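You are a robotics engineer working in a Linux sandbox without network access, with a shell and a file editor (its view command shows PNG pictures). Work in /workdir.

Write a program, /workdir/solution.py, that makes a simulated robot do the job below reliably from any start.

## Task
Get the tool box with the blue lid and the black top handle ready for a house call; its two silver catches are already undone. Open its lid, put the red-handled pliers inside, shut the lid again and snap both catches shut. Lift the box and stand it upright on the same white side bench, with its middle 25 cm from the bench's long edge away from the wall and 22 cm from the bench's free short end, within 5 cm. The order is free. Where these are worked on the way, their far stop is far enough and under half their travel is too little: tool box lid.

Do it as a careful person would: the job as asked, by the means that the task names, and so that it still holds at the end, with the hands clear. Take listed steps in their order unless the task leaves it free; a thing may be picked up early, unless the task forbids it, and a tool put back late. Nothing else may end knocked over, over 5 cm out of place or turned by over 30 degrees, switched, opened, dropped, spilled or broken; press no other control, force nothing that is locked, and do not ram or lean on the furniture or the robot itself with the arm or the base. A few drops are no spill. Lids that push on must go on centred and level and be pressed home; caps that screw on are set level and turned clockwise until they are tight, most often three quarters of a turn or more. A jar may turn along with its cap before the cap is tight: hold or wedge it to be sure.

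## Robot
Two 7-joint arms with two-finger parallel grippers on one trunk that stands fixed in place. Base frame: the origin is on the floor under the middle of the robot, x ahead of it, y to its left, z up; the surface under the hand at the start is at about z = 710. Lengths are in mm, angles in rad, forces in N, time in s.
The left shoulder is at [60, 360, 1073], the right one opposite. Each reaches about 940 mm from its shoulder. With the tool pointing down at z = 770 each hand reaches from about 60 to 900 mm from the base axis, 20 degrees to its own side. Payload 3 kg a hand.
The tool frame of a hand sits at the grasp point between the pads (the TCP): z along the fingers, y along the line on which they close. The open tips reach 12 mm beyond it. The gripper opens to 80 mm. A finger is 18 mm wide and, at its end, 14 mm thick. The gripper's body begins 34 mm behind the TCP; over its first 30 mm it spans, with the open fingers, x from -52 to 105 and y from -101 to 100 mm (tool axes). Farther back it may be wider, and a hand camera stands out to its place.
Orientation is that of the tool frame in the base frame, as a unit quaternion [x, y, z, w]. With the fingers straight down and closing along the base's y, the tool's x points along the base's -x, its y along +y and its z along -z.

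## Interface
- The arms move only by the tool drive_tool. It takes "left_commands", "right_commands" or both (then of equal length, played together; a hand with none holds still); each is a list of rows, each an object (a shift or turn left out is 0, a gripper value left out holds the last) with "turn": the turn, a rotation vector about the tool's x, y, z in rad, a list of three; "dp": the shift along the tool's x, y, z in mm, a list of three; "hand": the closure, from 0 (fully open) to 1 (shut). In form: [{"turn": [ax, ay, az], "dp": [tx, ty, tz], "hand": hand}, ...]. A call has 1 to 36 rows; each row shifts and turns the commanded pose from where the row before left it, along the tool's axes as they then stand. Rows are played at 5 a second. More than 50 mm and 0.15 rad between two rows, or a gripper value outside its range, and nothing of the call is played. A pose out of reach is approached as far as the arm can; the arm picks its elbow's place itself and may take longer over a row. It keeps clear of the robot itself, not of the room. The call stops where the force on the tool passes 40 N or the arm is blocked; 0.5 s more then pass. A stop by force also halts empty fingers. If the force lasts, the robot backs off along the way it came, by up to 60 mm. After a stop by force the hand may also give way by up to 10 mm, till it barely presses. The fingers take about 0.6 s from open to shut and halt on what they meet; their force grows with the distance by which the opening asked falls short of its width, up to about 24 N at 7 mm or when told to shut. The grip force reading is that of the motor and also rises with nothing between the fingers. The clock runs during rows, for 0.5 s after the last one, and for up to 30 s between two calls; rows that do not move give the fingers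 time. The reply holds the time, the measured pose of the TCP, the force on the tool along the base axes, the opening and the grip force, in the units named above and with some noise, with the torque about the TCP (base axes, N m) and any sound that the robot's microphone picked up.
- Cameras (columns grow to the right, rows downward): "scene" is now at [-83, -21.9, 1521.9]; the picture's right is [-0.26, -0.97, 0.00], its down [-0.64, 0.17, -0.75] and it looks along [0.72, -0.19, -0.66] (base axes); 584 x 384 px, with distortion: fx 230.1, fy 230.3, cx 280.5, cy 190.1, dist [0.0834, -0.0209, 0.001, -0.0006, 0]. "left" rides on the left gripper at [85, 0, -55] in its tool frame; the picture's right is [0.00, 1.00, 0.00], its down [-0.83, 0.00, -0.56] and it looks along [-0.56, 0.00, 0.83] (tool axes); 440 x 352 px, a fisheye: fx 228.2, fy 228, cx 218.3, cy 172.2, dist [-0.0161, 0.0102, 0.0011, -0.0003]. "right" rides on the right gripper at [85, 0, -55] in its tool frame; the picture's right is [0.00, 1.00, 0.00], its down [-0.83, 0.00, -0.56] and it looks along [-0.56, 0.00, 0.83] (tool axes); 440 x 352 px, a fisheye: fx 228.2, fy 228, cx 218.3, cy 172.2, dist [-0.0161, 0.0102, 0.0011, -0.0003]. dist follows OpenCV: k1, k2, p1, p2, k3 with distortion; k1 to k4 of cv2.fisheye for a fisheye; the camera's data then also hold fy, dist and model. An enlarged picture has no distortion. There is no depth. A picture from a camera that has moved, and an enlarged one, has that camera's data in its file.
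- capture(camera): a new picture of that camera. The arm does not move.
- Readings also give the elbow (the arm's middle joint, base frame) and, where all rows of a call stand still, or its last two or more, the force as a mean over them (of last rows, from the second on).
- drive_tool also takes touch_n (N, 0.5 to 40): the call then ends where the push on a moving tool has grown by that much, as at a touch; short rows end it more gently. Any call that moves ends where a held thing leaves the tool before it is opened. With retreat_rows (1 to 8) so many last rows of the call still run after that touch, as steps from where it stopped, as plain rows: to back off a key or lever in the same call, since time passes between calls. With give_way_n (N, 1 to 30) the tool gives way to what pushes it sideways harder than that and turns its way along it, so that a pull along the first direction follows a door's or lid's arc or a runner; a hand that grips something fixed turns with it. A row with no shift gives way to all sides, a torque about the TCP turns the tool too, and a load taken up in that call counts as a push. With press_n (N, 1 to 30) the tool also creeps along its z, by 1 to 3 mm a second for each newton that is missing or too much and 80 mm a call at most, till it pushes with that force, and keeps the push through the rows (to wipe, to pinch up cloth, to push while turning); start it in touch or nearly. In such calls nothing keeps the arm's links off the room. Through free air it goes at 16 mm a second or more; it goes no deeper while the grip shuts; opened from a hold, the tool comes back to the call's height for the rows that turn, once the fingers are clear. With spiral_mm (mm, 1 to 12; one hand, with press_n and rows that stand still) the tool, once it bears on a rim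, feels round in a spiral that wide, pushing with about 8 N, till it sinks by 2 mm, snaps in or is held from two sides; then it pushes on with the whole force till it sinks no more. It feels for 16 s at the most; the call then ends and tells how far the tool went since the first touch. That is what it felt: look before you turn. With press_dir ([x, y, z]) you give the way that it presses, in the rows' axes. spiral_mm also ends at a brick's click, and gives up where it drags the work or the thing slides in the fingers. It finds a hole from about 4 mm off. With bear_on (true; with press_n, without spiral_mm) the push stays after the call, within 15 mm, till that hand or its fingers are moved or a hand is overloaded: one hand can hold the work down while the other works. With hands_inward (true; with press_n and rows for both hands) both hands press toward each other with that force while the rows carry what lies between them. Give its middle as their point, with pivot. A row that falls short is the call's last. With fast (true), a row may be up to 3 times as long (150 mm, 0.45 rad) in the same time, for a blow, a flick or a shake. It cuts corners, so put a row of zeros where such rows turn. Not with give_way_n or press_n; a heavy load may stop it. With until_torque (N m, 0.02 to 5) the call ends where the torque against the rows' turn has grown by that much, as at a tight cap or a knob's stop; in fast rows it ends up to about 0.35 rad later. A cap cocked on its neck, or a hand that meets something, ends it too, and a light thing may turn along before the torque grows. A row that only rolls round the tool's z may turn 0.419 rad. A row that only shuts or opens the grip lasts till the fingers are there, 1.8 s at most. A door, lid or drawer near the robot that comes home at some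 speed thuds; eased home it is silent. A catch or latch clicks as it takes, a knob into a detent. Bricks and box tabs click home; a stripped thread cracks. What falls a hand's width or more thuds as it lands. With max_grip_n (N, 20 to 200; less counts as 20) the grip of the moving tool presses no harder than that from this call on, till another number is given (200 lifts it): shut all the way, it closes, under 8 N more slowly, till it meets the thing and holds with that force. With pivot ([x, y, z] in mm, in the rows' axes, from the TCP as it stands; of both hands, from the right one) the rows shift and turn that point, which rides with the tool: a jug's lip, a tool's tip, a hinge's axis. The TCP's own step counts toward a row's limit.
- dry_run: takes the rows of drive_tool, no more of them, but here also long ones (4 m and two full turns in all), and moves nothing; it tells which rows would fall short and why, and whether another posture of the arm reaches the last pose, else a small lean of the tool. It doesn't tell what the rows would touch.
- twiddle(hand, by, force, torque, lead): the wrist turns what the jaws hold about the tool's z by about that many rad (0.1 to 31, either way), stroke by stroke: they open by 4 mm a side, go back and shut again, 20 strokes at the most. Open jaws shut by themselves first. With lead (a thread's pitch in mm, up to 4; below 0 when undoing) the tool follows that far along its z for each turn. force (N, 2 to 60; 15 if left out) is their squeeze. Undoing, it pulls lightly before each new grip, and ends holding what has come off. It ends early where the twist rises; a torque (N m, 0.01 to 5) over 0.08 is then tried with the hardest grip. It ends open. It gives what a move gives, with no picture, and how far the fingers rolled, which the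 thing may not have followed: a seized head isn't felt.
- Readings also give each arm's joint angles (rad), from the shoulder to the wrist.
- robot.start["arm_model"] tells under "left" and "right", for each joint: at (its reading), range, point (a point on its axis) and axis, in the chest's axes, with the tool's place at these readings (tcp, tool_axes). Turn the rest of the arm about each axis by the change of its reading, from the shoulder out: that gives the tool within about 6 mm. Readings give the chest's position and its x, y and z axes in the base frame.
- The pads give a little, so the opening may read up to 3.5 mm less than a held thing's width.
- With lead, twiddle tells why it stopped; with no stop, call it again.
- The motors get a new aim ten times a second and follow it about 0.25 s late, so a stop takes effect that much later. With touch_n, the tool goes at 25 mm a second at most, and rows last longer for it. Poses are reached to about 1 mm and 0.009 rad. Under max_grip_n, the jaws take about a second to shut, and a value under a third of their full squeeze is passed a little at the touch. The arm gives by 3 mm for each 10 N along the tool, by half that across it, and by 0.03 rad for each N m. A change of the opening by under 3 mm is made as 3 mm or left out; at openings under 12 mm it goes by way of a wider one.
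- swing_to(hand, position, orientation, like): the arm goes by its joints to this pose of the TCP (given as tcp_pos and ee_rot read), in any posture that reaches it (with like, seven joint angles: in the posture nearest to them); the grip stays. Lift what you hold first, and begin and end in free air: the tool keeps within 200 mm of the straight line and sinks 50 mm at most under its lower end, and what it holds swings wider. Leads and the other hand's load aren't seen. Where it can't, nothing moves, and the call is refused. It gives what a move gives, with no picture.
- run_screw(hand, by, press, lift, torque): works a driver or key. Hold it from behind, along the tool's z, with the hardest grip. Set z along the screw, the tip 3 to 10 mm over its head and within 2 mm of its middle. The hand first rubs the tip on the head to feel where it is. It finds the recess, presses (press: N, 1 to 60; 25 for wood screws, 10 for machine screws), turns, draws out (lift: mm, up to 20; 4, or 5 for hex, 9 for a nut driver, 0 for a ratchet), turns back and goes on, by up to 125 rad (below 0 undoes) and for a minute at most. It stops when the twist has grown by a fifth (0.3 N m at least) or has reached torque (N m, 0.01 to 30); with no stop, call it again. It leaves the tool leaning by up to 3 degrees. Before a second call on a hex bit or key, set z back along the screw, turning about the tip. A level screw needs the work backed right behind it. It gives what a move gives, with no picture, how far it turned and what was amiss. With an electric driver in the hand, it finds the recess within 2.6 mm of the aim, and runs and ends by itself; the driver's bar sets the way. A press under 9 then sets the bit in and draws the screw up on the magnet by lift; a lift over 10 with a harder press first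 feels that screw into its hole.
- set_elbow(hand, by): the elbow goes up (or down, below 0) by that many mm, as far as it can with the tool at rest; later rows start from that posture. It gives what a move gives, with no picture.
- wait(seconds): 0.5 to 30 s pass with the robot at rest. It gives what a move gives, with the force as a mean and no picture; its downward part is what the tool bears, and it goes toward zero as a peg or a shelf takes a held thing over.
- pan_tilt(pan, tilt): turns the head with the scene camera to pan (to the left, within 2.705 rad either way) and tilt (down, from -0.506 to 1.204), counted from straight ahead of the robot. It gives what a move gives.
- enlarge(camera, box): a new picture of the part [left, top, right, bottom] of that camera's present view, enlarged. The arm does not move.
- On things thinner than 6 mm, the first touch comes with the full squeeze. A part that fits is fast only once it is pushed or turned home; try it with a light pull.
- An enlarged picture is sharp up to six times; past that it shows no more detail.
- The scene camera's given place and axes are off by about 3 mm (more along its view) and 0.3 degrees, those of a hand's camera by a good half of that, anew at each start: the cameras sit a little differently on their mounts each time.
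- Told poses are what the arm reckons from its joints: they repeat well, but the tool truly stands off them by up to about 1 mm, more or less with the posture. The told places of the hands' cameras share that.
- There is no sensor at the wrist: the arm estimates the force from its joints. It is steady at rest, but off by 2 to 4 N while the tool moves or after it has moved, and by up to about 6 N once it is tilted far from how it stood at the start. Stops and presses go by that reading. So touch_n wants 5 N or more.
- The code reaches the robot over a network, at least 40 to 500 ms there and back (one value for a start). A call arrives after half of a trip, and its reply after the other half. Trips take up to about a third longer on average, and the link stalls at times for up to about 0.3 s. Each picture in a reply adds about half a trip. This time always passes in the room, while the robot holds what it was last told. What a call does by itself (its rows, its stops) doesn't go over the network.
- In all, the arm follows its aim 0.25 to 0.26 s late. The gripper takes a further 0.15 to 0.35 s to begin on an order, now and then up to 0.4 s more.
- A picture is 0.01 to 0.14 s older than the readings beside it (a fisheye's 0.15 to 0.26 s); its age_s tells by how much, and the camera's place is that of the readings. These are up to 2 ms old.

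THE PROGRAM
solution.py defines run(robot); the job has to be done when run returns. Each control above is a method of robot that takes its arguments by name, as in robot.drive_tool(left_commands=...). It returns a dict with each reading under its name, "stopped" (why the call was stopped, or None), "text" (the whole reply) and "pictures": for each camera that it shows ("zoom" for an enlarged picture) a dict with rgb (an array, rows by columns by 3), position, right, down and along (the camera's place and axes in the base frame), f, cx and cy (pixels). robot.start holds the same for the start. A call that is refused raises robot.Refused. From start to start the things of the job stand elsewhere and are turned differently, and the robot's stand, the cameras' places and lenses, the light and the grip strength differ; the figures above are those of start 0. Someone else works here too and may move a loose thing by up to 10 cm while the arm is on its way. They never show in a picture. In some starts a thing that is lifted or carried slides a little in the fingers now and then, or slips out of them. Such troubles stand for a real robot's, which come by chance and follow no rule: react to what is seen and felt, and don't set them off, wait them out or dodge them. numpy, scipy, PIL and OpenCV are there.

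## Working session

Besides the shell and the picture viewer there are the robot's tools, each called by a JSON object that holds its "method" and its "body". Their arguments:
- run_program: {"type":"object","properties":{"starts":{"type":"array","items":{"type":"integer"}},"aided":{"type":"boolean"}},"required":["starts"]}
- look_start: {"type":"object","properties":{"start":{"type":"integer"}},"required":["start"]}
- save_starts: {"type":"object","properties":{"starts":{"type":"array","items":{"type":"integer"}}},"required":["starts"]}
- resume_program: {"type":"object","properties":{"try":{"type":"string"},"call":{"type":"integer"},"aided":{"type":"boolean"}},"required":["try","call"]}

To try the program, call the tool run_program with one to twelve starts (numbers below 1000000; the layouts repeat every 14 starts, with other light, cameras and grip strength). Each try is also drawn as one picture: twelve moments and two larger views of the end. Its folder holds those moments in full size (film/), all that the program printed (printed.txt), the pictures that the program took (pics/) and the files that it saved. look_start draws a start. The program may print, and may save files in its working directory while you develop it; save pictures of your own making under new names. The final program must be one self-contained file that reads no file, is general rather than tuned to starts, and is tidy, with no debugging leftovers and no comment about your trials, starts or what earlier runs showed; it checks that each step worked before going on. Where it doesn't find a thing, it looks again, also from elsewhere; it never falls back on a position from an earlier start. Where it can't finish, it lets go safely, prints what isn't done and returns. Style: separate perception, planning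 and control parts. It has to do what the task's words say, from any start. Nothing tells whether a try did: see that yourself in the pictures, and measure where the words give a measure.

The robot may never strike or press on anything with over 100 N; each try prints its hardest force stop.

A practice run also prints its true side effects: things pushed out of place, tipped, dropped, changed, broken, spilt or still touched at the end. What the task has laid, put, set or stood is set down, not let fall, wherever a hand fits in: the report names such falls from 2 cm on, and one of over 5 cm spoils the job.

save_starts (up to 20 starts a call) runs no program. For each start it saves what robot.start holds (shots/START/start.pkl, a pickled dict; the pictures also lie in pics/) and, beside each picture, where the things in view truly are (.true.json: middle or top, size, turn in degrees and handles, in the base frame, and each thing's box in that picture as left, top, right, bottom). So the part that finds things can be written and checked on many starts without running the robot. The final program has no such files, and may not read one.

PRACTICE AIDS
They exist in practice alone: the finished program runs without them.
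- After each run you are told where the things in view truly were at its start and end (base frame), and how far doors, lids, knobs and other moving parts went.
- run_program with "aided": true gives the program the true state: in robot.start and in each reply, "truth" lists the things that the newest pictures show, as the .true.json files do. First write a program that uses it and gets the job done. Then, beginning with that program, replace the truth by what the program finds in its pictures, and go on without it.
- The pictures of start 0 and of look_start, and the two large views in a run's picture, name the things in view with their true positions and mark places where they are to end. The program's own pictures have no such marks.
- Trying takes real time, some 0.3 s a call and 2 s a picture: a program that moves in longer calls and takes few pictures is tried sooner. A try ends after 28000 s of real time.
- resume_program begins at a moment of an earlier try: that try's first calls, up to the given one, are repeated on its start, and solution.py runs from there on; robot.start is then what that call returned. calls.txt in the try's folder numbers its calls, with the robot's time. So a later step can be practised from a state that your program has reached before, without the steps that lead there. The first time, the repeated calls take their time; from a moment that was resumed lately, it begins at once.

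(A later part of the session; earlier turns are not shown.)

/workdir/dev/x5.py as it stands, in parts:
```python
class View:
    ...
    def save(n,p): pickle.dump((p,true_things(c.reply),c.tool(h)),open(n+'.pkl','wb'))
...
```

View /workdir/tmp/v.png

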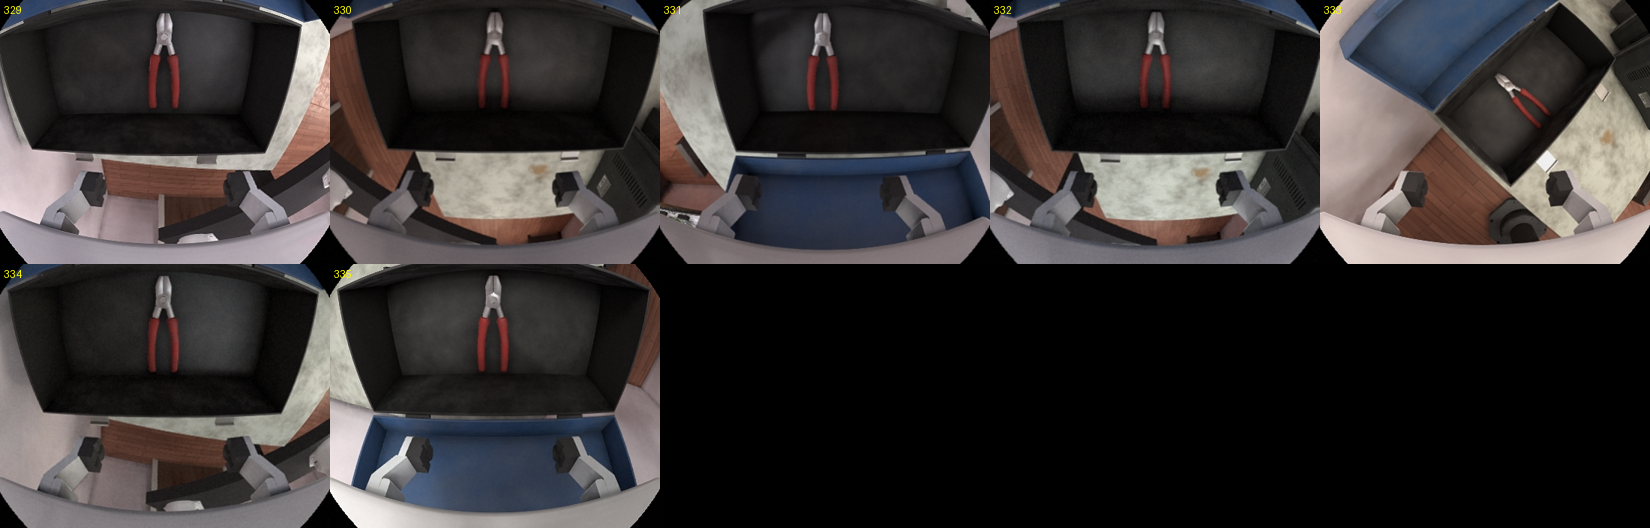

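View /workdir/runs/076_start333/film.png

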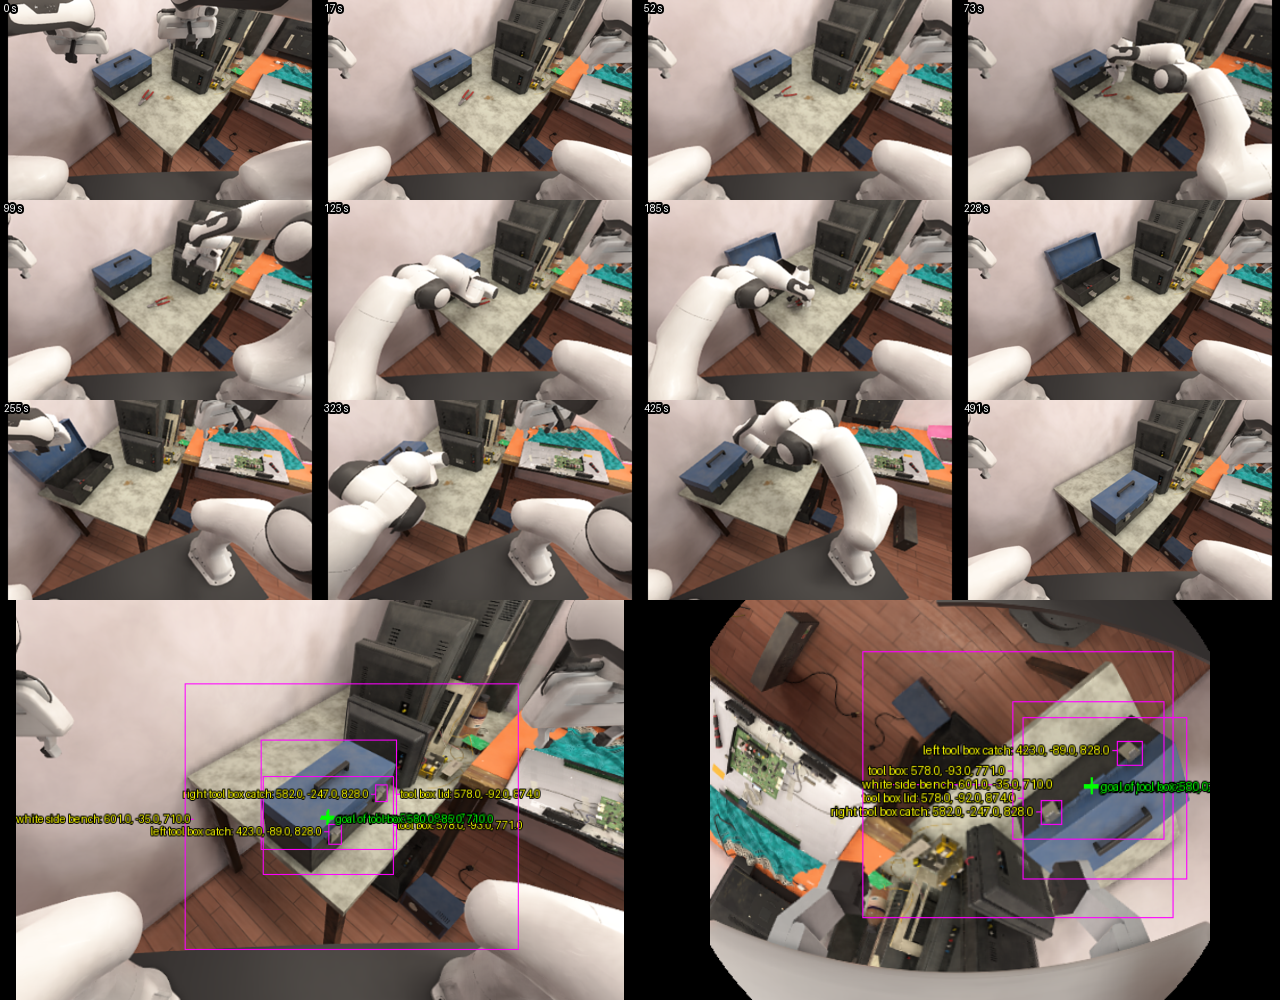

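View /workdir/runs/076_start330/film.png

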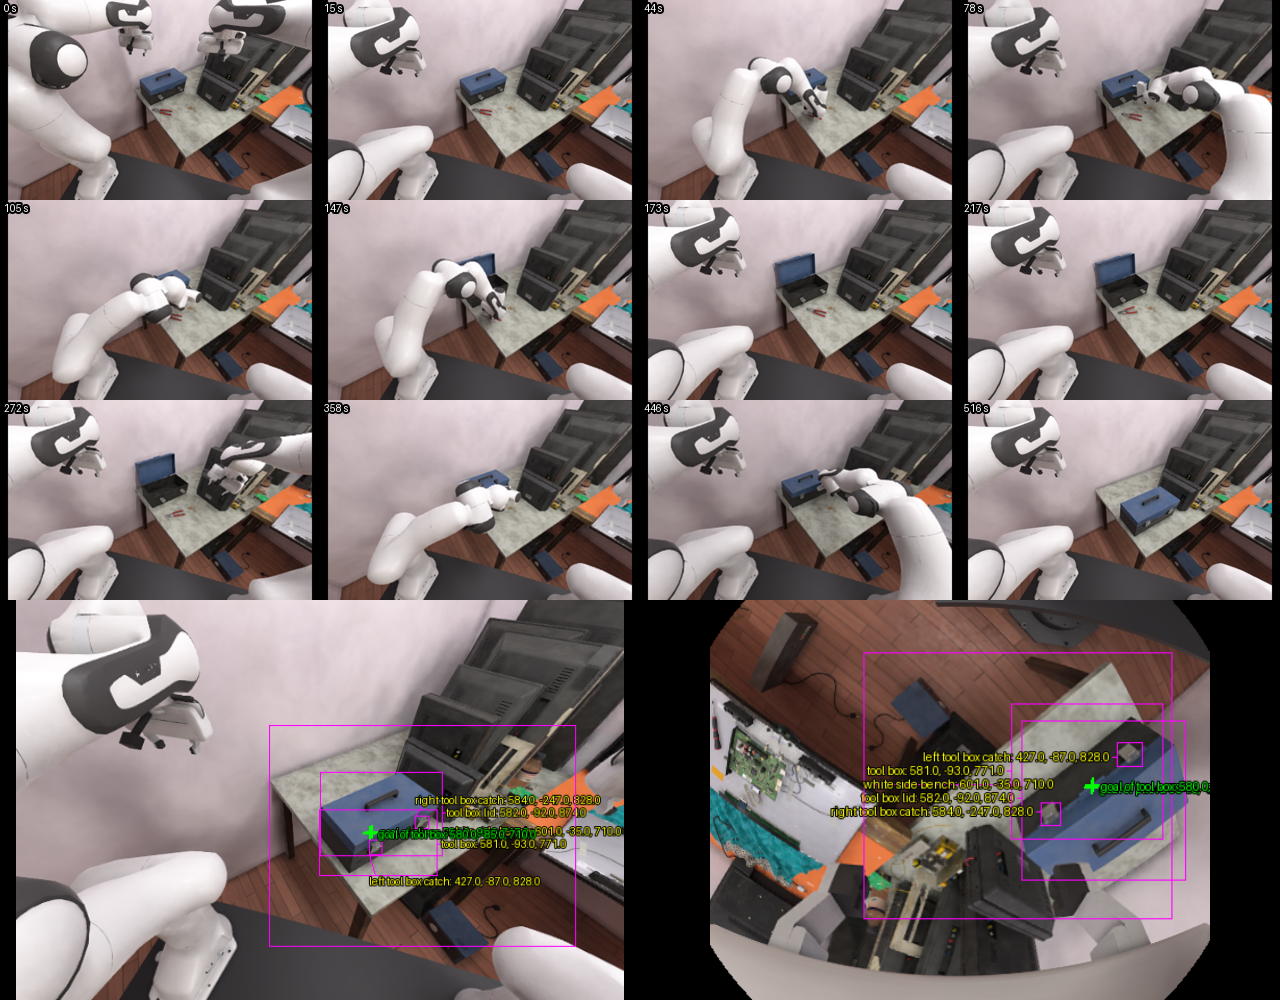

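```bash
cd /workdir && ls runs/076_start333/pics | grep png | head -40; ls runs/076_start330/pics | grep png | head -50; sed -n 40,125p runs/076_start330/calls.txt | tr '\n' ';'
```

```text
000_left.png
000_right.png
000_scene.png
007_scene.png
008_zoom.png
011_scene.png
014_scene.png
015_zoom.png
022_left.png
036_scene.png
037_zoom.png
040_scene.png
041_zoom.png
049_right.png
061_right.png
072_left.png
082_left.png
087_left.png
098_left.png
102_left.png
109_left.png
113_left.png
126_scene.png
127_zoom.png
130_scene.png
131_zoom.png
134_scene.png
135_zoom.png
138_scene.png
139_zoom.png
141_left.png
142_zoom.png
147_left.png
151_left.png
154_left.png
160_left.png
163_left.png
167_left.png
176_left.png
187_left.png
000_left.png
000_right.png
000_scene.png
009_scene.png
010_zoom.png
013_scene.png
016_scene.png
017_zoom.png
022_left.png
034_left.png
043_right.png
053_right.png
065_left.png
077_left.png
082_left.png
098_scene.png
099_zoom.png
102_scene.png
103_zoom.png
109_left.png
122_scene.png
123_zoom.png
126_scene.png
127_zoom.png
133_right.png
143_right.png
152_left.png
159_left.png
163_left.png
172_left.png
176_left.png
188_left.png
199_right.png
213_left.png
226_right.png
236_right.png
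250_left.png
263_scene.png
264_zoom.png
40 77.9 s drive_tool;41 80.6 s drive_tool;42 81.9 s wait;43 82.2 s capture;44 86.4 s swing_to;45 88.3 s swing_to;46 90.2 s swing_to;47 92.1 s swing_to;48 94.2 s swing_to;49 96.0 s swing_to;50 97.9 s swing_to;51 99.2 s wait;52 99.5 s capture;53 102.7 s drive_tool;54 105.2 s drive_tool;55 107.5 s drive_tool;56 115.4 s drive_tool;57 117.4 s drive_tool;58 119.8 s drive_tool;59 121.9 s drive_tool;60 123.2 s wait;61 123.4 s capture;62 137.9 s swing_to;63 139.7 s swing_to;64 140.9 s wait;65 141.2 s capture;66 144.0 s drive_tool;67 146.6 s drive_tool;68 148.8 s drive_tool;69 151.8 s drive_tool;70 153.5 s wait;71 155.5 s drive_tool;72 159.9 s drive_tool;73 161.7 s swing_to;74 164.2 s swing_to;75 166.7 s swing_to;76 167.9 s pan_tilt;77 169.2 s wait;78 169.4 s capture;79 169.9 s enlarge;80 171.6 s pan_tilt;81 172.8 s wait;82 173.1 s capture;83 173.5 s enlarge;84 187.7 s swing_to;85 189.5 s swing_to;86 192.0 s swing_to;87 193.3 s wait;88 193.5 s capture;89 196.3 s drive_tool;90 199.6 s drive_tool;91 202.0 s drive_tool;92 203.8 s wait;93 205.9 s drive_tool;94 210.3 s drive_tool;95 212.3 s swing_to;96 214.4 s swing_to;97 215.7 s pan_tilt;98 216.9 s wait;99 217.2 s capture;100 217.7 s enlarge;101 219.3 s pan_tilt;102 220.6 s wait;103 220.8 s capture;104 221.2 s enlarge;105 233.3 s swing_to;106 235.9 s swing_to;107 237.7 s swing_to;108 239.0 s wait;109 239.2 s capture;110 242.7 s drive_tool;111 245.3 s drive_tool;112 247.5 s drive_tool;113 249.9 s drive_tool;114 252.7 s drive_tool;115 254.6 s drive_tool;116 257.4 s drive_tool;117 258.6 s wait;118 258.9 s capture;119 271.9 s swing_to;120 273.6 s swing_to;121 275.4 s swing_to;122 277.2 s swing_to;123 278.9 s swing_to;124 280.7 s swing_to;125 281.9 s wait;
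```

```bash
cd /workdir && cat src/e_job.py
```

```text
# ------------------------------------------------------------------------------------------------
# The job
# ------------------------------------------------------------------------------------------------
SPEED, FEELING_SPEED, GENTLE_SPEED = 65.0, 25.0, 10.0
DRAG_FORCE, LAYING_FORCE = 14.0, 7.0
ATTEMPTS = 12

# The openings that tell that the jaws hold the right thing.
TAB_GAPS, CATCH_GAPS, BAR_GAPS = ((width - 5, width + 4) for width in (TAB_WIDTH, CATCH_WIDTH, BAR_WIDTH))
PLIERS_GAPS, PLIERS_END_GAPS = (PLIERS_WIDTH - 12, PLIERS_WIDTH + 4), (5, 32)
TAB_FACE_GAPS, ANY_GAP = (4, 14), (-1, FULL_GAP)


def poses_of(way):
    return [pose for pose, _ in way]


class Job:
    """The steps of the job, each of which checks its result, and what they have got done."""

    def __init__(self, robot):
        self.planner = Planner(robot.start)
        self.control = Control(robot, self.planner)
        self.eyes = Eyes(self.control, robot.start)
        self.scene = NOWHERE
        self.aside = None                   # where the pliers lie along the box, once they are in it
        self.latched = set()
        self.placed = False

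    def steps_left(self):
        stowed = self.aside is not None
        steps = [(self.scene is NOWHERE, "find the tool box", self.survey),
                 (not stowed and self.scene.pliers is None, "find the pliers", self.find_pliers),
                 (not stowed and self.scene.lid < LID_STAYS, "open the lid", self.open_lid),
                 (not stowed, "put the pliers in", self.stow_pliers),
                 (not stowed or self.scene.lid > 0, "shut the lid", self.shut_lid),
                 (-1 not in self.latched, "snap the left catch", partial(self.latch, -1)),
                 (1 not in self.latched, "snap the right catch", partial(self.latch, 1)),
                 (not self.placed, "carry the box to its place", self.carry)]
        return [(name, step) for due, name, step in steps if due]

    # ---- Moves that all steps share
    def park(self):
        for hand in sorted(HANDS, key=lambda hand: -self.control.tool(hand)[2, 3]):
            self.control.park(hand, self.scene)

    def go_to(self, plan):
        if plan is None:
            raise Failed("neither arm can get there")
        self.control.park(other_hand(plan.hand), self.scene)
        self.control.swing(plan.hand, plan.postures[0], self.scene)
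        return plan.hand

    def can_follow(self, hand, way):
        way = [(self.control.tool(hand), way[0][1]), *way]
        return self.planner.follow(hand, way, self.control.joints(other_hand(hand)), self.control.joints(hand))

    def reach(self, make_way, options, look):
        """Brings a hand to where a way begins. Gives it, the way as seen from there, and its option."""
        for _ in range(4):
            plan = self.planner.choose(make_way, self.scene, options)
            hand = self.go_to(plan)
            self.scene = look(hand, self.scene)
            way = make_way(self.scene, plan.option)
            if distance(self.control.tool(hand), way[0][0]) < 25:
                if self.can_follow(hand, way):
                    return hand, way, plan.option
                options = [option for option in options if option is not plan.option]
        raise Failed("the hand found no way from where it looked")

    def follow(self, hand, poses, speed=SPEED, **options):
        if not self.control.move(hand, poses, speed, **options):
            raise Failed(self.control.reply["stopped"] or "a pose was out of reach")

    @contextmanager
    def holding(self, hand, way, widths):
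        """Grasps where the way says, and lets go afterwards; if it fails, where the thing was taken."""
        grasp, shut = way[1][0], False
        try:
            self.follow(hand, [way[0][0], grasp @ shift(z=-45)])
            self.control.move(hand, [grasp], FEELING_SPEED, touch_n=10)
            if distance(self.control.tool(hand), grasp) > 5:
                raise Failed("the fingers met something on the way to their hold")
            shut = widths[0] < self.control.grip(hand, 0) < widths[1]
            if not shut:
                raise Failed("the jaws missed their hold")
            yield
        except Failed:
            self.control.call("wait", seconds=1)
            if shut and self.control.gap(hand) > 5:
                self.put_back(hand, way)
            raise
        finally:
            self.control.grip(hand, FULL_GAP)
            back = self.control.aim[hand] @ inverse(way[-2][0]) @ way[-1][0]
            self.control.move(hand, [back], SPEED)

    def put_back(self, hand, way):
        poses = densify(poses_of(way[1:-1]), 10, 0.1)
        passed = np.argmin([distance(pose, self.control.tool(hand)) for pose in poses])
        self.control.move(hand, poses[passed::-1], FEELING_SPEED, touch_n=20)

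    def recover(self):
        """Clears the view and finds the box again."""
        self.park()
        if self.scene is not NOWHERE:
            self.scene = replace(self.eyes.box_from_afar(self.scene), pliers=None)

    # ---- The steps
    def survey(self):
        self.park()
        self.scene = self.eyes.bench_under_box(self.eyes.shut_box())

    def pliers_from_above(self, point):
        plan = self.planner.choose(partial(looking_way, point), self.scene, LOOK_OPTIONS)
        if plan is None:
            return None
        hand, views = self.go_to(plan), []
        for pose in poses_of(looking_way(point, self.scene, plan.option)):
            self.follow(hand, [pose])
            views.append(self.eyes.view(hand))
        return find_fallen_pliers(views, self.scene, point)

    def search_pliers(self):
        """Looks down into the box and over the bench, and then straight at what may be the pliers."""
        points = [*apply(self.scene.box, [(40, -110, 0), (40, 110, 0)]),
                  *apply(self.scene.bench, [(250, 180, 0), (250, 550, 0)])]
        for point in points:
            for _ in range(3):
                found = self.pliers_from_above(point)
                if not found:
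                    break
                aimed_at, point = point, apply(found.pliers, handle_centres(found.spread)).mean(axis=0)
                if np.hypot(*(point - aimed_at)[:2]) < 70:
                    return found
        raise Failed("the pliers were not found")

    def find_pliers(self):
        """Finds them lying on the bench or in the box; if they lean or stick out, lays them down."""
        found = self.eyes.pliers_from_afar(self.scene)
        if found and not is_in_box(found, found.pliers) and room_for(found, found.pliers, PLIERS_BULK) > 5:
            self.scene = found
            return
        found = self.search_pliers()
        inside = is_in_box(found, found.pliers)
        leaning = pliers_heights(found)[1] > (RIM_Z if inside else RIM_Z / 3)
        if leaning and (plan := self.planner.choose(laying_way, found, laying_options(found))):
            self.lay_pliers_down(self.go_to(plan), laying_way(found, plan.option))
        elif inside:
            self.aside = apply(inverse(found.box), found.pliers[:3, 3])[1]
        else:
            self.scene = replace(found, pliers=flat_pose(*found.pliers[:2, 3], heading(found.pliers)))
        self.park()

    def lay_pliers_down(self, hand, way):
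        lifted, over, begin, end = poses_of(way[2:-1])
        self.control.grip(hand, END_OPENING)
        with self.holding(hand, way, PLIERS_END_GAPS):
            self.follow(hand, [lifted], FEELING_SPEED, touch_n=12)
            self.follow(hand, [over, begin])
            self.control.move(hand, [raised(begin, -HANGING / 2)], FEELING_SPEED, touch_n=6)
            self.control.rub(hand, (end - begin)[:3, 3] * (1, 1, 0), LAYING_FORCE, GENTLE_SPEED / 2)
            self.control.move(hand, [end], GENTLE_SPEED, touch_n=10)

    def make_pliers_handy(self, opened):
        """Moves the pliers, unless they can be stowed in the opened box from where they lie."""
        for _ in range(3):
            if are_handy(self.planner, opened):
                return
            options = shift_options(self.planner, opened)
            if self.planner.choose(shift_way, self.scene, options):
                self.shift_pliers(options)
                return
            self.drag_pliers()
            opened = replace(opened, pliers=self.scene.pliers, spread=self.scene.spread)
        raise Failed("the pliers are not free to be taken")

    def shift_pliers(self, options):
        hand, way, (place, *_) = self.reach(shift_way, options, self.eyes.pliers_from_hand)
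        with self.holding(hand, way, PLIERS_GAPS):
            self.follow(hand, poses_of(way[2:-2]))
            self.control.move(hand, [way[-2][0]], GENTLE_SPEED, touch_n=6)
        self.scene = self.eyes.pliers_from_hand(hand, replace(self.scene, pliers=place))

    def drag_pliers(self):
        hand, way, (place, *_) = self.reach(drag_way, drag_options(self.scene), self.eyes.pliers_from_hand)
        above, first, last, _ = poses_of(way)
        self.control.grip(hand, 0)
        self.control.move(hand, [above, first @ shift(z=-30)], SPEED)
        self.control.move(hand, [first @ shift(z=6)], FEELING_SPEED, touch_n=6)
        if distance(self.control.tool(hand), first) < 8:
            self.control.rub(hand, last[:3, 3] - first[:3, 3], DRAG_FORCE, FEELING_SPEED)
        self.control.move(hand, [self.control.aim[hand] @ shift(z=-distance(above, first))], SPEED)
        self.control.grip(hand, FULL_GAP)
        self.scene = self.eyes.pliers_from_hand(hand, replace(self.scene, pliers=place))

    def open_lid(self):
        opened = with_lid_open(self.planner, self.scene)
        self.make_pliers_handy(opened)
        if distance(opened.box, self.scene.box) > 1:
            self.pull_box(distance(opened.box, self.scene.box) + 6)
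            return
        hand, way, _ = self.reach(opening_way, LID_OPTIONS, self.eyes.box_from_hand)
        with self.holding(hand, way, TAB_GAPS):
            self.follow(hand, poses_of(way[2:-2]))
            self.control.move(hand, [way[-2][0]], FEELING_SPEED, touch_n=10)
            self.scene = way[-1][1]
        self.scene = self.eyes.box_from_hand(hand, self.scene)

    def pull_box(self, length):
        hand, way, _ = self.reach(partial(pulling_way, length), PULL_OPTIONS, self.eyes.box_from_hand)
        with self.holding(hand, way, TAB_FACE_GAPS):
            self.follow(hand, poses_of(way[2:-1]), FEELING_SPEED)
            self.scene = way[-1][1]
        self.scene = self.eyes.box_from_hand(hand, self.scene)

    def stow_pliers(self):
        self.make_pliers_handy(self.scene)
        hand, way, (aside, about, _) = self.reach(stow_way, STOW_OPTIONS, self.eyes.pliers_from_hand)
        poses, taken = poses_of(way), inverse(pliers_grip())
        risen = next(i for i in range(2, len(poses)) if poses[i][2, 3] > BENCH_Z + HIGH)
        with self.holding(hand, way, PLIERS_GAPS):
            self.follow(hand, poses[2:risen + 1])
            hanging = apply(poses[risen] @ self.eyes.held_pliers(hand, taken), PLIERS_BULK[:, :3])
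            if hanging[:, 2].min() < BENCH_Z + RIM_Z + 15:
                raise Failed("the pliers hang too low to pass the rim")
            self.follow(hand, poses[risen + 1:-2])
            along = apply(inverse(self.eyes.held_pliers(hand, taken)), (0, 0, 8))[0]
            down = stowed_pose(self.scene, aside, about) @ pliers_grip(np.clip(along, HOLD - 10, HOLD + 14))
            self.follow(hand, [raised(down, HIGH - FLOOR_Z)])
            self.follow(hand, [raised(down, 20)], FEELING_SPEED, touch_n=10)
            self.control.move(hand, [raised(down, -2)], GENTLE_SPEED, touch_n=6)
        self.aside = pliers_in_box(self.eyes.view(hand), self.scene)
        if self.aside is None:
            raise Failed("the pliers are not seen in the box")

    def shut_lid(self):
        hand, way, _ = self.reach(shutting_way, LID_OPTIONS, self.eyes.box_from_hand)
        with self.holding(hand, way, TAB_GAPS):
            self.follow(hand, poses_of(way[2:-2]))
            self.control.move(hand, [raised(way[-2][0], -3)], GENTLE_SPEED / 2, touch_n=20)
            if distance(self.control.tool(hand), way[-2][0]) > 8:
                self.aside = None
                raise Failed("something is in the lid's way")
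            self.scene = way[-1][1]
        self.scene = self.eyes.box_from_hand(hand, self.scene)

    def latch(self, side):
        look = partial(self.eyes.catch_from_hand, side)
        clicks = self.control.clicks
        if self.scene.catch(side) > 2 * CATCH_UP:
            hand, way, _ = self.reach(partial(swing_way, side), SWING_OPTIONS, look)
            with self.holding(hand, way, CATCH_GAPS):
                self.follow(hand, poses_of(way[2:-1]), 40)
                self.scene = way[-1][1]
        hand, way, _ = self.reach(partial(squeeze_way, side), SQUEEZE_OPTIONS, look)
        with self.holding(hand, way, ANY_GAP):
            for pose in poses_of(way[2:-1]):
                if self.control.clicks == clicks:
                    self.control.move(hand, [pose], GENTLE_SPEED)
        if self.control.clicks == clicks:
            self.scene = look(hand, self.scene)
            if self.scene.catch(side) > CATCH_UP / 2:
                raise Failed("the catch did not snap")
        self.scene = self.scene.with_catch(side, 0.0)
        self.latched.add(side)

    def carry(self):
        hand, way, _ = self.reach(partial(carry_way, self.aside), CARRY_OPTIONS, self.eyes.box_from_hand)
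        with self.holding(hand, way, BAR_GAPS):
            self.follow(hand, poses_of(way[2:-2]))
            self.control.move(hand, [raised(way[-2][0], -3)], GENTLE_SPEED, touch_n=20)
            self.scene = way[-1][1]
        self.recover()
        self.placed = distance(self.scene.box, goal_pose(self.scene, False)) < 25
        if not self.placed:
            raise Failed("the box is not in its place")


def run(robot):
    job, attempts = Job(robot), Counter()
    while steps := job.steps_left():
        name, step = steps[0]
        attempts[name] += 1
        if attempts[name] > ATTEMPTS:
            print("Not done:", ", ".join(name for name, _ in steps))
            return
        try:
            step()
        except Failed as failure:
            print(f"Could not {name}: {failure}")
            with suppress(Failed):
                job.recover()
    print("The tool box is packed, latched and in its place.")
```

```bash
cd /workdir && python3 - <<'E'
from PIL import Image, ImageDraw
import numpy as np
fs=['076_start333/pics/015_zoom.png','076_start333/pics/022_left.png','076_start333/pics/041_zoom.png','076_start333/pics/049_right.png','076_start330/pics/082_left.png','076_start330/pics/103_zoom.png','076_start330/pics/109_left.png','076_start330/pics/127_zoom.png']
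W=Image.new('RGB',(1760,704))
for i,f in enumerate(fs):
    im=Image.open('runs/'+f).convert('RGB').resize((440,352)); ImageDraw.Draw(im).text((4,4),f[9:],fill=(255,255,0)); W.paste(im,(440*(i%4),352*(i//4)))
W.save('tmp/v.png')
E
grep -n "def pliers_from_hand" -A32 solution.py; grep -n "def find_pliers" -A60 solution.py | head -150
```

```text
819:    def pliers_from_hand(self, hand, scene):
820-        found = find_pliers(self.view(hand), scene, scene.pliers[:3, 3], 220)
821-        if not found:
822-            raise Failed("the pliers are not where they were")
823-        return found
824-
825-# ------------------------------------------------------------------------------------------------
826-# Planning: the arms and the room
827-# ------------------------------------------------------------------------------------------------
828-class Arm:
829-    """Kinematics and bulk of one arm. All methods take many postures at once."""
830-
831-    def __init__(self, model, chest):
832-        self.rest = np.array(model["at"])
833-        self.low, self.high = np.array(model["range"]).T
834-        self.points = np.array(model["point"]) + chest
835-        self.axes = np.array(model["axis"])
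836-        self.axes /= np.linalg.norm(self.axes, axis=1, keepdims=True)
837-        self.skew = np.array([np.cross(np.eye(3), axis) for axis in self.axes])
838-        self.tool = shift(*np.array(model["tcp"]) + chest)
839-        self.tool[:3, :3] = Rotation.from_matrix(np.array(model["tool_axes"]).T).as_matrix()
840-
841-    def forward(self, q):
842-        """The tool's pose, and a point and the axis of each joint."""
843-        change = (np.atleast_2d(q) - self.rest)[..., None, None]
844-        spins = np.eye(3) + np.sin(change) * self.skew + (1 - np.cos(change)) * (self.skew @ self.skew)
845-        count = len(spins)
846-        link = np.tile(np.eye(4), (count, 1, 1))
847-        points, axes = np.empty((count, 7, 3)), np.empty((count, 7, 3))
848-        for i in range(7):
849-            points[:, i] = link[:, :3, :3] @ self.points[i] + link[:, :3, 3]
850-            axes[:, i] = link[:, :3, :3] @ self.axes[i]
851-            link[:, :3, :3] = link[:, :3, :3] @ spins[:, i]
635:def find_pliers(view, scene, spot, within):
636-    """The scene with the pliers as they are seen to lie on the bench near a spot; or None."""
637-    def lies_near(patch):
638-        places = view.on_level(patch.astype(float), 8)
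639-        extent = np.ptp(places, axis=0).max()
640-        return np.linalg.norm(places.mean(axis=0)[:2] - spot[:2]) < within and 15 < extent < 150
641-
642-    def vary(pose, spread, numbers):
643-        return pose @ shift(*numbers[:3]) @ turn("z", numbers[3]), spread + numbers[4]
644-
645-    mask = red_mask(view, lies_near)
646-    if mask.sum() < 60:
647-        return None
648-    guesses = sorted(guess_pliers(view, mask), key=lambda guess: -guess[0])
649-    reversed_guess = next(guess for guess in guesses if guess[1][:3, 0] @ guesses[0][1][:3, 0] < 0)
650-    fits = [fit_handles(view, edge_rays(view, mask, RED), partial(vary, pose, spread), np.array([30, 30, 1, 20, 10]))
651-            for _, pose, spread in (guesses[0], reversed_guess)]
652-    quality, pose, spread = max(fits, key=lambda fit: fit[0])
653-    return replace(scene, pliers=flat_pose(*pose[:2, 3], heading(pose)), spread=spread) if quality > 0.65 else None
654-
655-
656-def find_held_pliers(view, tool, load):
657-    """The pliers' pose in the tool's frame, starting from how they were taken; or None."""
658-    def vary(sag, numbers):
659-        x, y, z, droop, swivel = numbers
660-        return tool @ shift(x, y, z + 8) @ turn("y", droop + sag) @ turn("z", swivel) @ shift(z=-8) @ load, 0.0
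661-
662-    rays = edge_rays(view, red_mask(view, lambda patch: len(patch) > 250), RED / 3)     # not along highlights
663-    fits = [fit_handles(view, rays, partial(vary, sag), np.array([10, 2, 2, 15, 3])) for sag in (0, -20, -40)]
664-    quality, pose, _ = max(fits, key=lambda fit: fit[0])
665-    return inverse(tool) @ pose if quality > 0.5 else None
666-
667-
668-class RedSight:
669-    """The red patches of one view, to be compared with handles."""
670-
671-    def __init__(self, view, mask):
672-        pixels = np.argwhere(mask)[:, ::-1].astype(float)
673-        outside, inside = (cv2.distanceTransform(image, cv2.DIST_L2, 5) for image in (1 - mask, mask))
674-        self.view, self.rays = view, view.rays(pixels[::1 + len(pixels) // 120])
675-        self.off_red = (outside - inside) / view.focal[0]
676-
677-    def misfits(self, centres, seen):
678-        """How far, in mm, the red reaches out of the handles, and their seen parts out of the red."""
679-        ranges = np.linalg.norm(centres - self.view.origin, axis=1)
680-        bare = sample(self.off_red, self.view.project(centres)) * ranges + PLIERS_HANDLES[:, 3] - 3
681-        return np.maximum(np.r_[passing(self.view, self.rays, centres), bare[seen]], 0)
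682-
683-
684-def fit_red_areas(sights, scene, start):
685-    """How well, from 0 to 1, handles that start at a pose come to fill the red areas; and the scene with them."""
686-    def vary(numbers):
687-        x, y, z, roll, tilt, angle, spread = numbers
688-        pose = start @ shift(x, y, z) @ turn("z", angle) @ turn("y", tilt) @ turn("x", roll) @ shift(-36, 0, -8)
689-        return replace(scene, pliers=pose, spread=12 + spread)
690-
691-    def misfits(numbers):
692-        guess = vary(numbers)
693-        centres = apply(guess.pliers, handle_centres(guess.spread))
694-        return np.concatenate([sight.misfits(centres, shown) for sight, shown in zip(sights, seen)])
695-
--
1614:    def find_pliers(self):
1615-        """Finds them lying on the bench or in the box; if they lean or stick out, lays them down."""
1616-        found = self.eyes.pliers_from_afar(self.scene)
1617-        if found and not is_in_box(found, found.pliers) and room_for(found, found.pliers, PLIERS_BULK) > 5:
1618-            self.scene = found
1619-            return
1620-        found = self.search_pliers()
1621-        inside = is_in_box(found, found.pliers)
1622-        leaning = pliers_heights(found)[1] > (RIM_Z if inside else RIM_Z / 3)
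1623-        if leaning and (plan := self.planner.choose(laying_way, found, laying_options(found))):
1624-            self.lay_pliers_down(self.go_to(plan), laying_way(found, plan.option))
1625-        elif inside:
1626-            self.aside = apply(inverse(found.box), found.pliers[:3, 3])[1]
1627-        else:
1628-            self.scene = replace(found, pliers=flat_pose(*found.pliers[:2, 3], heading(found.pliers)))
1629-        self.park()
1630-
1631-    def lay_pliers_down(self, hand, way):
1632-        lifted, over, begin, end = poses_of(way[2:-1])
1633-        self.control.grip(hand, END_OPENING)
1634-        with self.holding(hand, way, PLIERS_END_GAPS):
1635-            self.follow(hand, [lifted], FEELING_SPEED, touch_n=12)
1636-            self.follow(hand, [over, begin])
1637-            self.control.move(hand, [raised(begin, -HANGING / 2)], FEELING_SPEED, touch_n=6)
1638-            self.control.rub(hand, (end - begin)[:3, 3] * (1, 1, 0), LAYING_FORCE, GENTLE_SPEED / 2)
1639-            self.control.move(hand, [end], GENTLE_SPEED, touch_n=10)
1640-
1641-    def make_pliers_handy(self, opened):
1642-        """Moves the pliers, unless they can be stowed in the opened box from where they lie."""
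1643-        for _ in range(3):
1644-            if are_handy(self.planner, opened):
1645-                return
1646-            options = shift_options(self.planner, opened)
1647-            if self.planner.choose(shift_way, self.scene, options):
1648-                self.shift_pliers(options)
1649-                return
1650-            self.drag_pliers()
1651-            opened = replace(opened, pliers=self.scene.pliers, spread=self.scene.spread)
1652-        raise Failed("the pliers are not free to be taken")
1653-
1654-    def shift_pliers(self, options):
1655-        hand, way, (place, *_) = self.reach(shift_way, options, self.eyes.pliers_from_hand)
1656-        with self.holding(hand, way, PLIERS_GAPS):
1657-            self.follow(hand, poses_of(way[2:-2]))
1658-            self.control.move(hand, [way[-2][0]], GENTLE_SPEED, touch_n=6)
1659-        self.scene = self.eyes.pliers_from_hand(hand, replace(self.scene, pliers=place))
1660-
1661-    def drag_pliers(self):
1662-        hand, way, (place, *_) = self.reach(drag_way, drag_options(self.scene), self.eyes.pliers_from_hand)
1663-        above, first, last, _ = poses_of(way)
1664-        self.control.grip(hand, 0)
1665-        self.control.move(hand, [above, first @ shift(z=-30)], SPEED)
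1666-        self.control.move(hand, [first @ shift(z=6)], FEELING_SPEED, touch_n=6)
1667-        if distance(self.control.tool(hand), first) < 8:
1668-            self.control.rub(hand, last[:3, 3] - first[:3, 3], DRAG_FORCE, FEELING_SPEED)
1669-        self.control.move(hand, [self.control.aim[hand] @ shift(z=-distance(above, first))], SPEED)
1670-        self.control.grip(hand, FULL_GAP)
1671-        self.scene = self.eyes.pliers_from_hand(hand, replace(self.scene, pliers=place))
1672-
1673-    def open_lid(self):
1674-        opened = with_lid_open(self.planner, self.scene)
```

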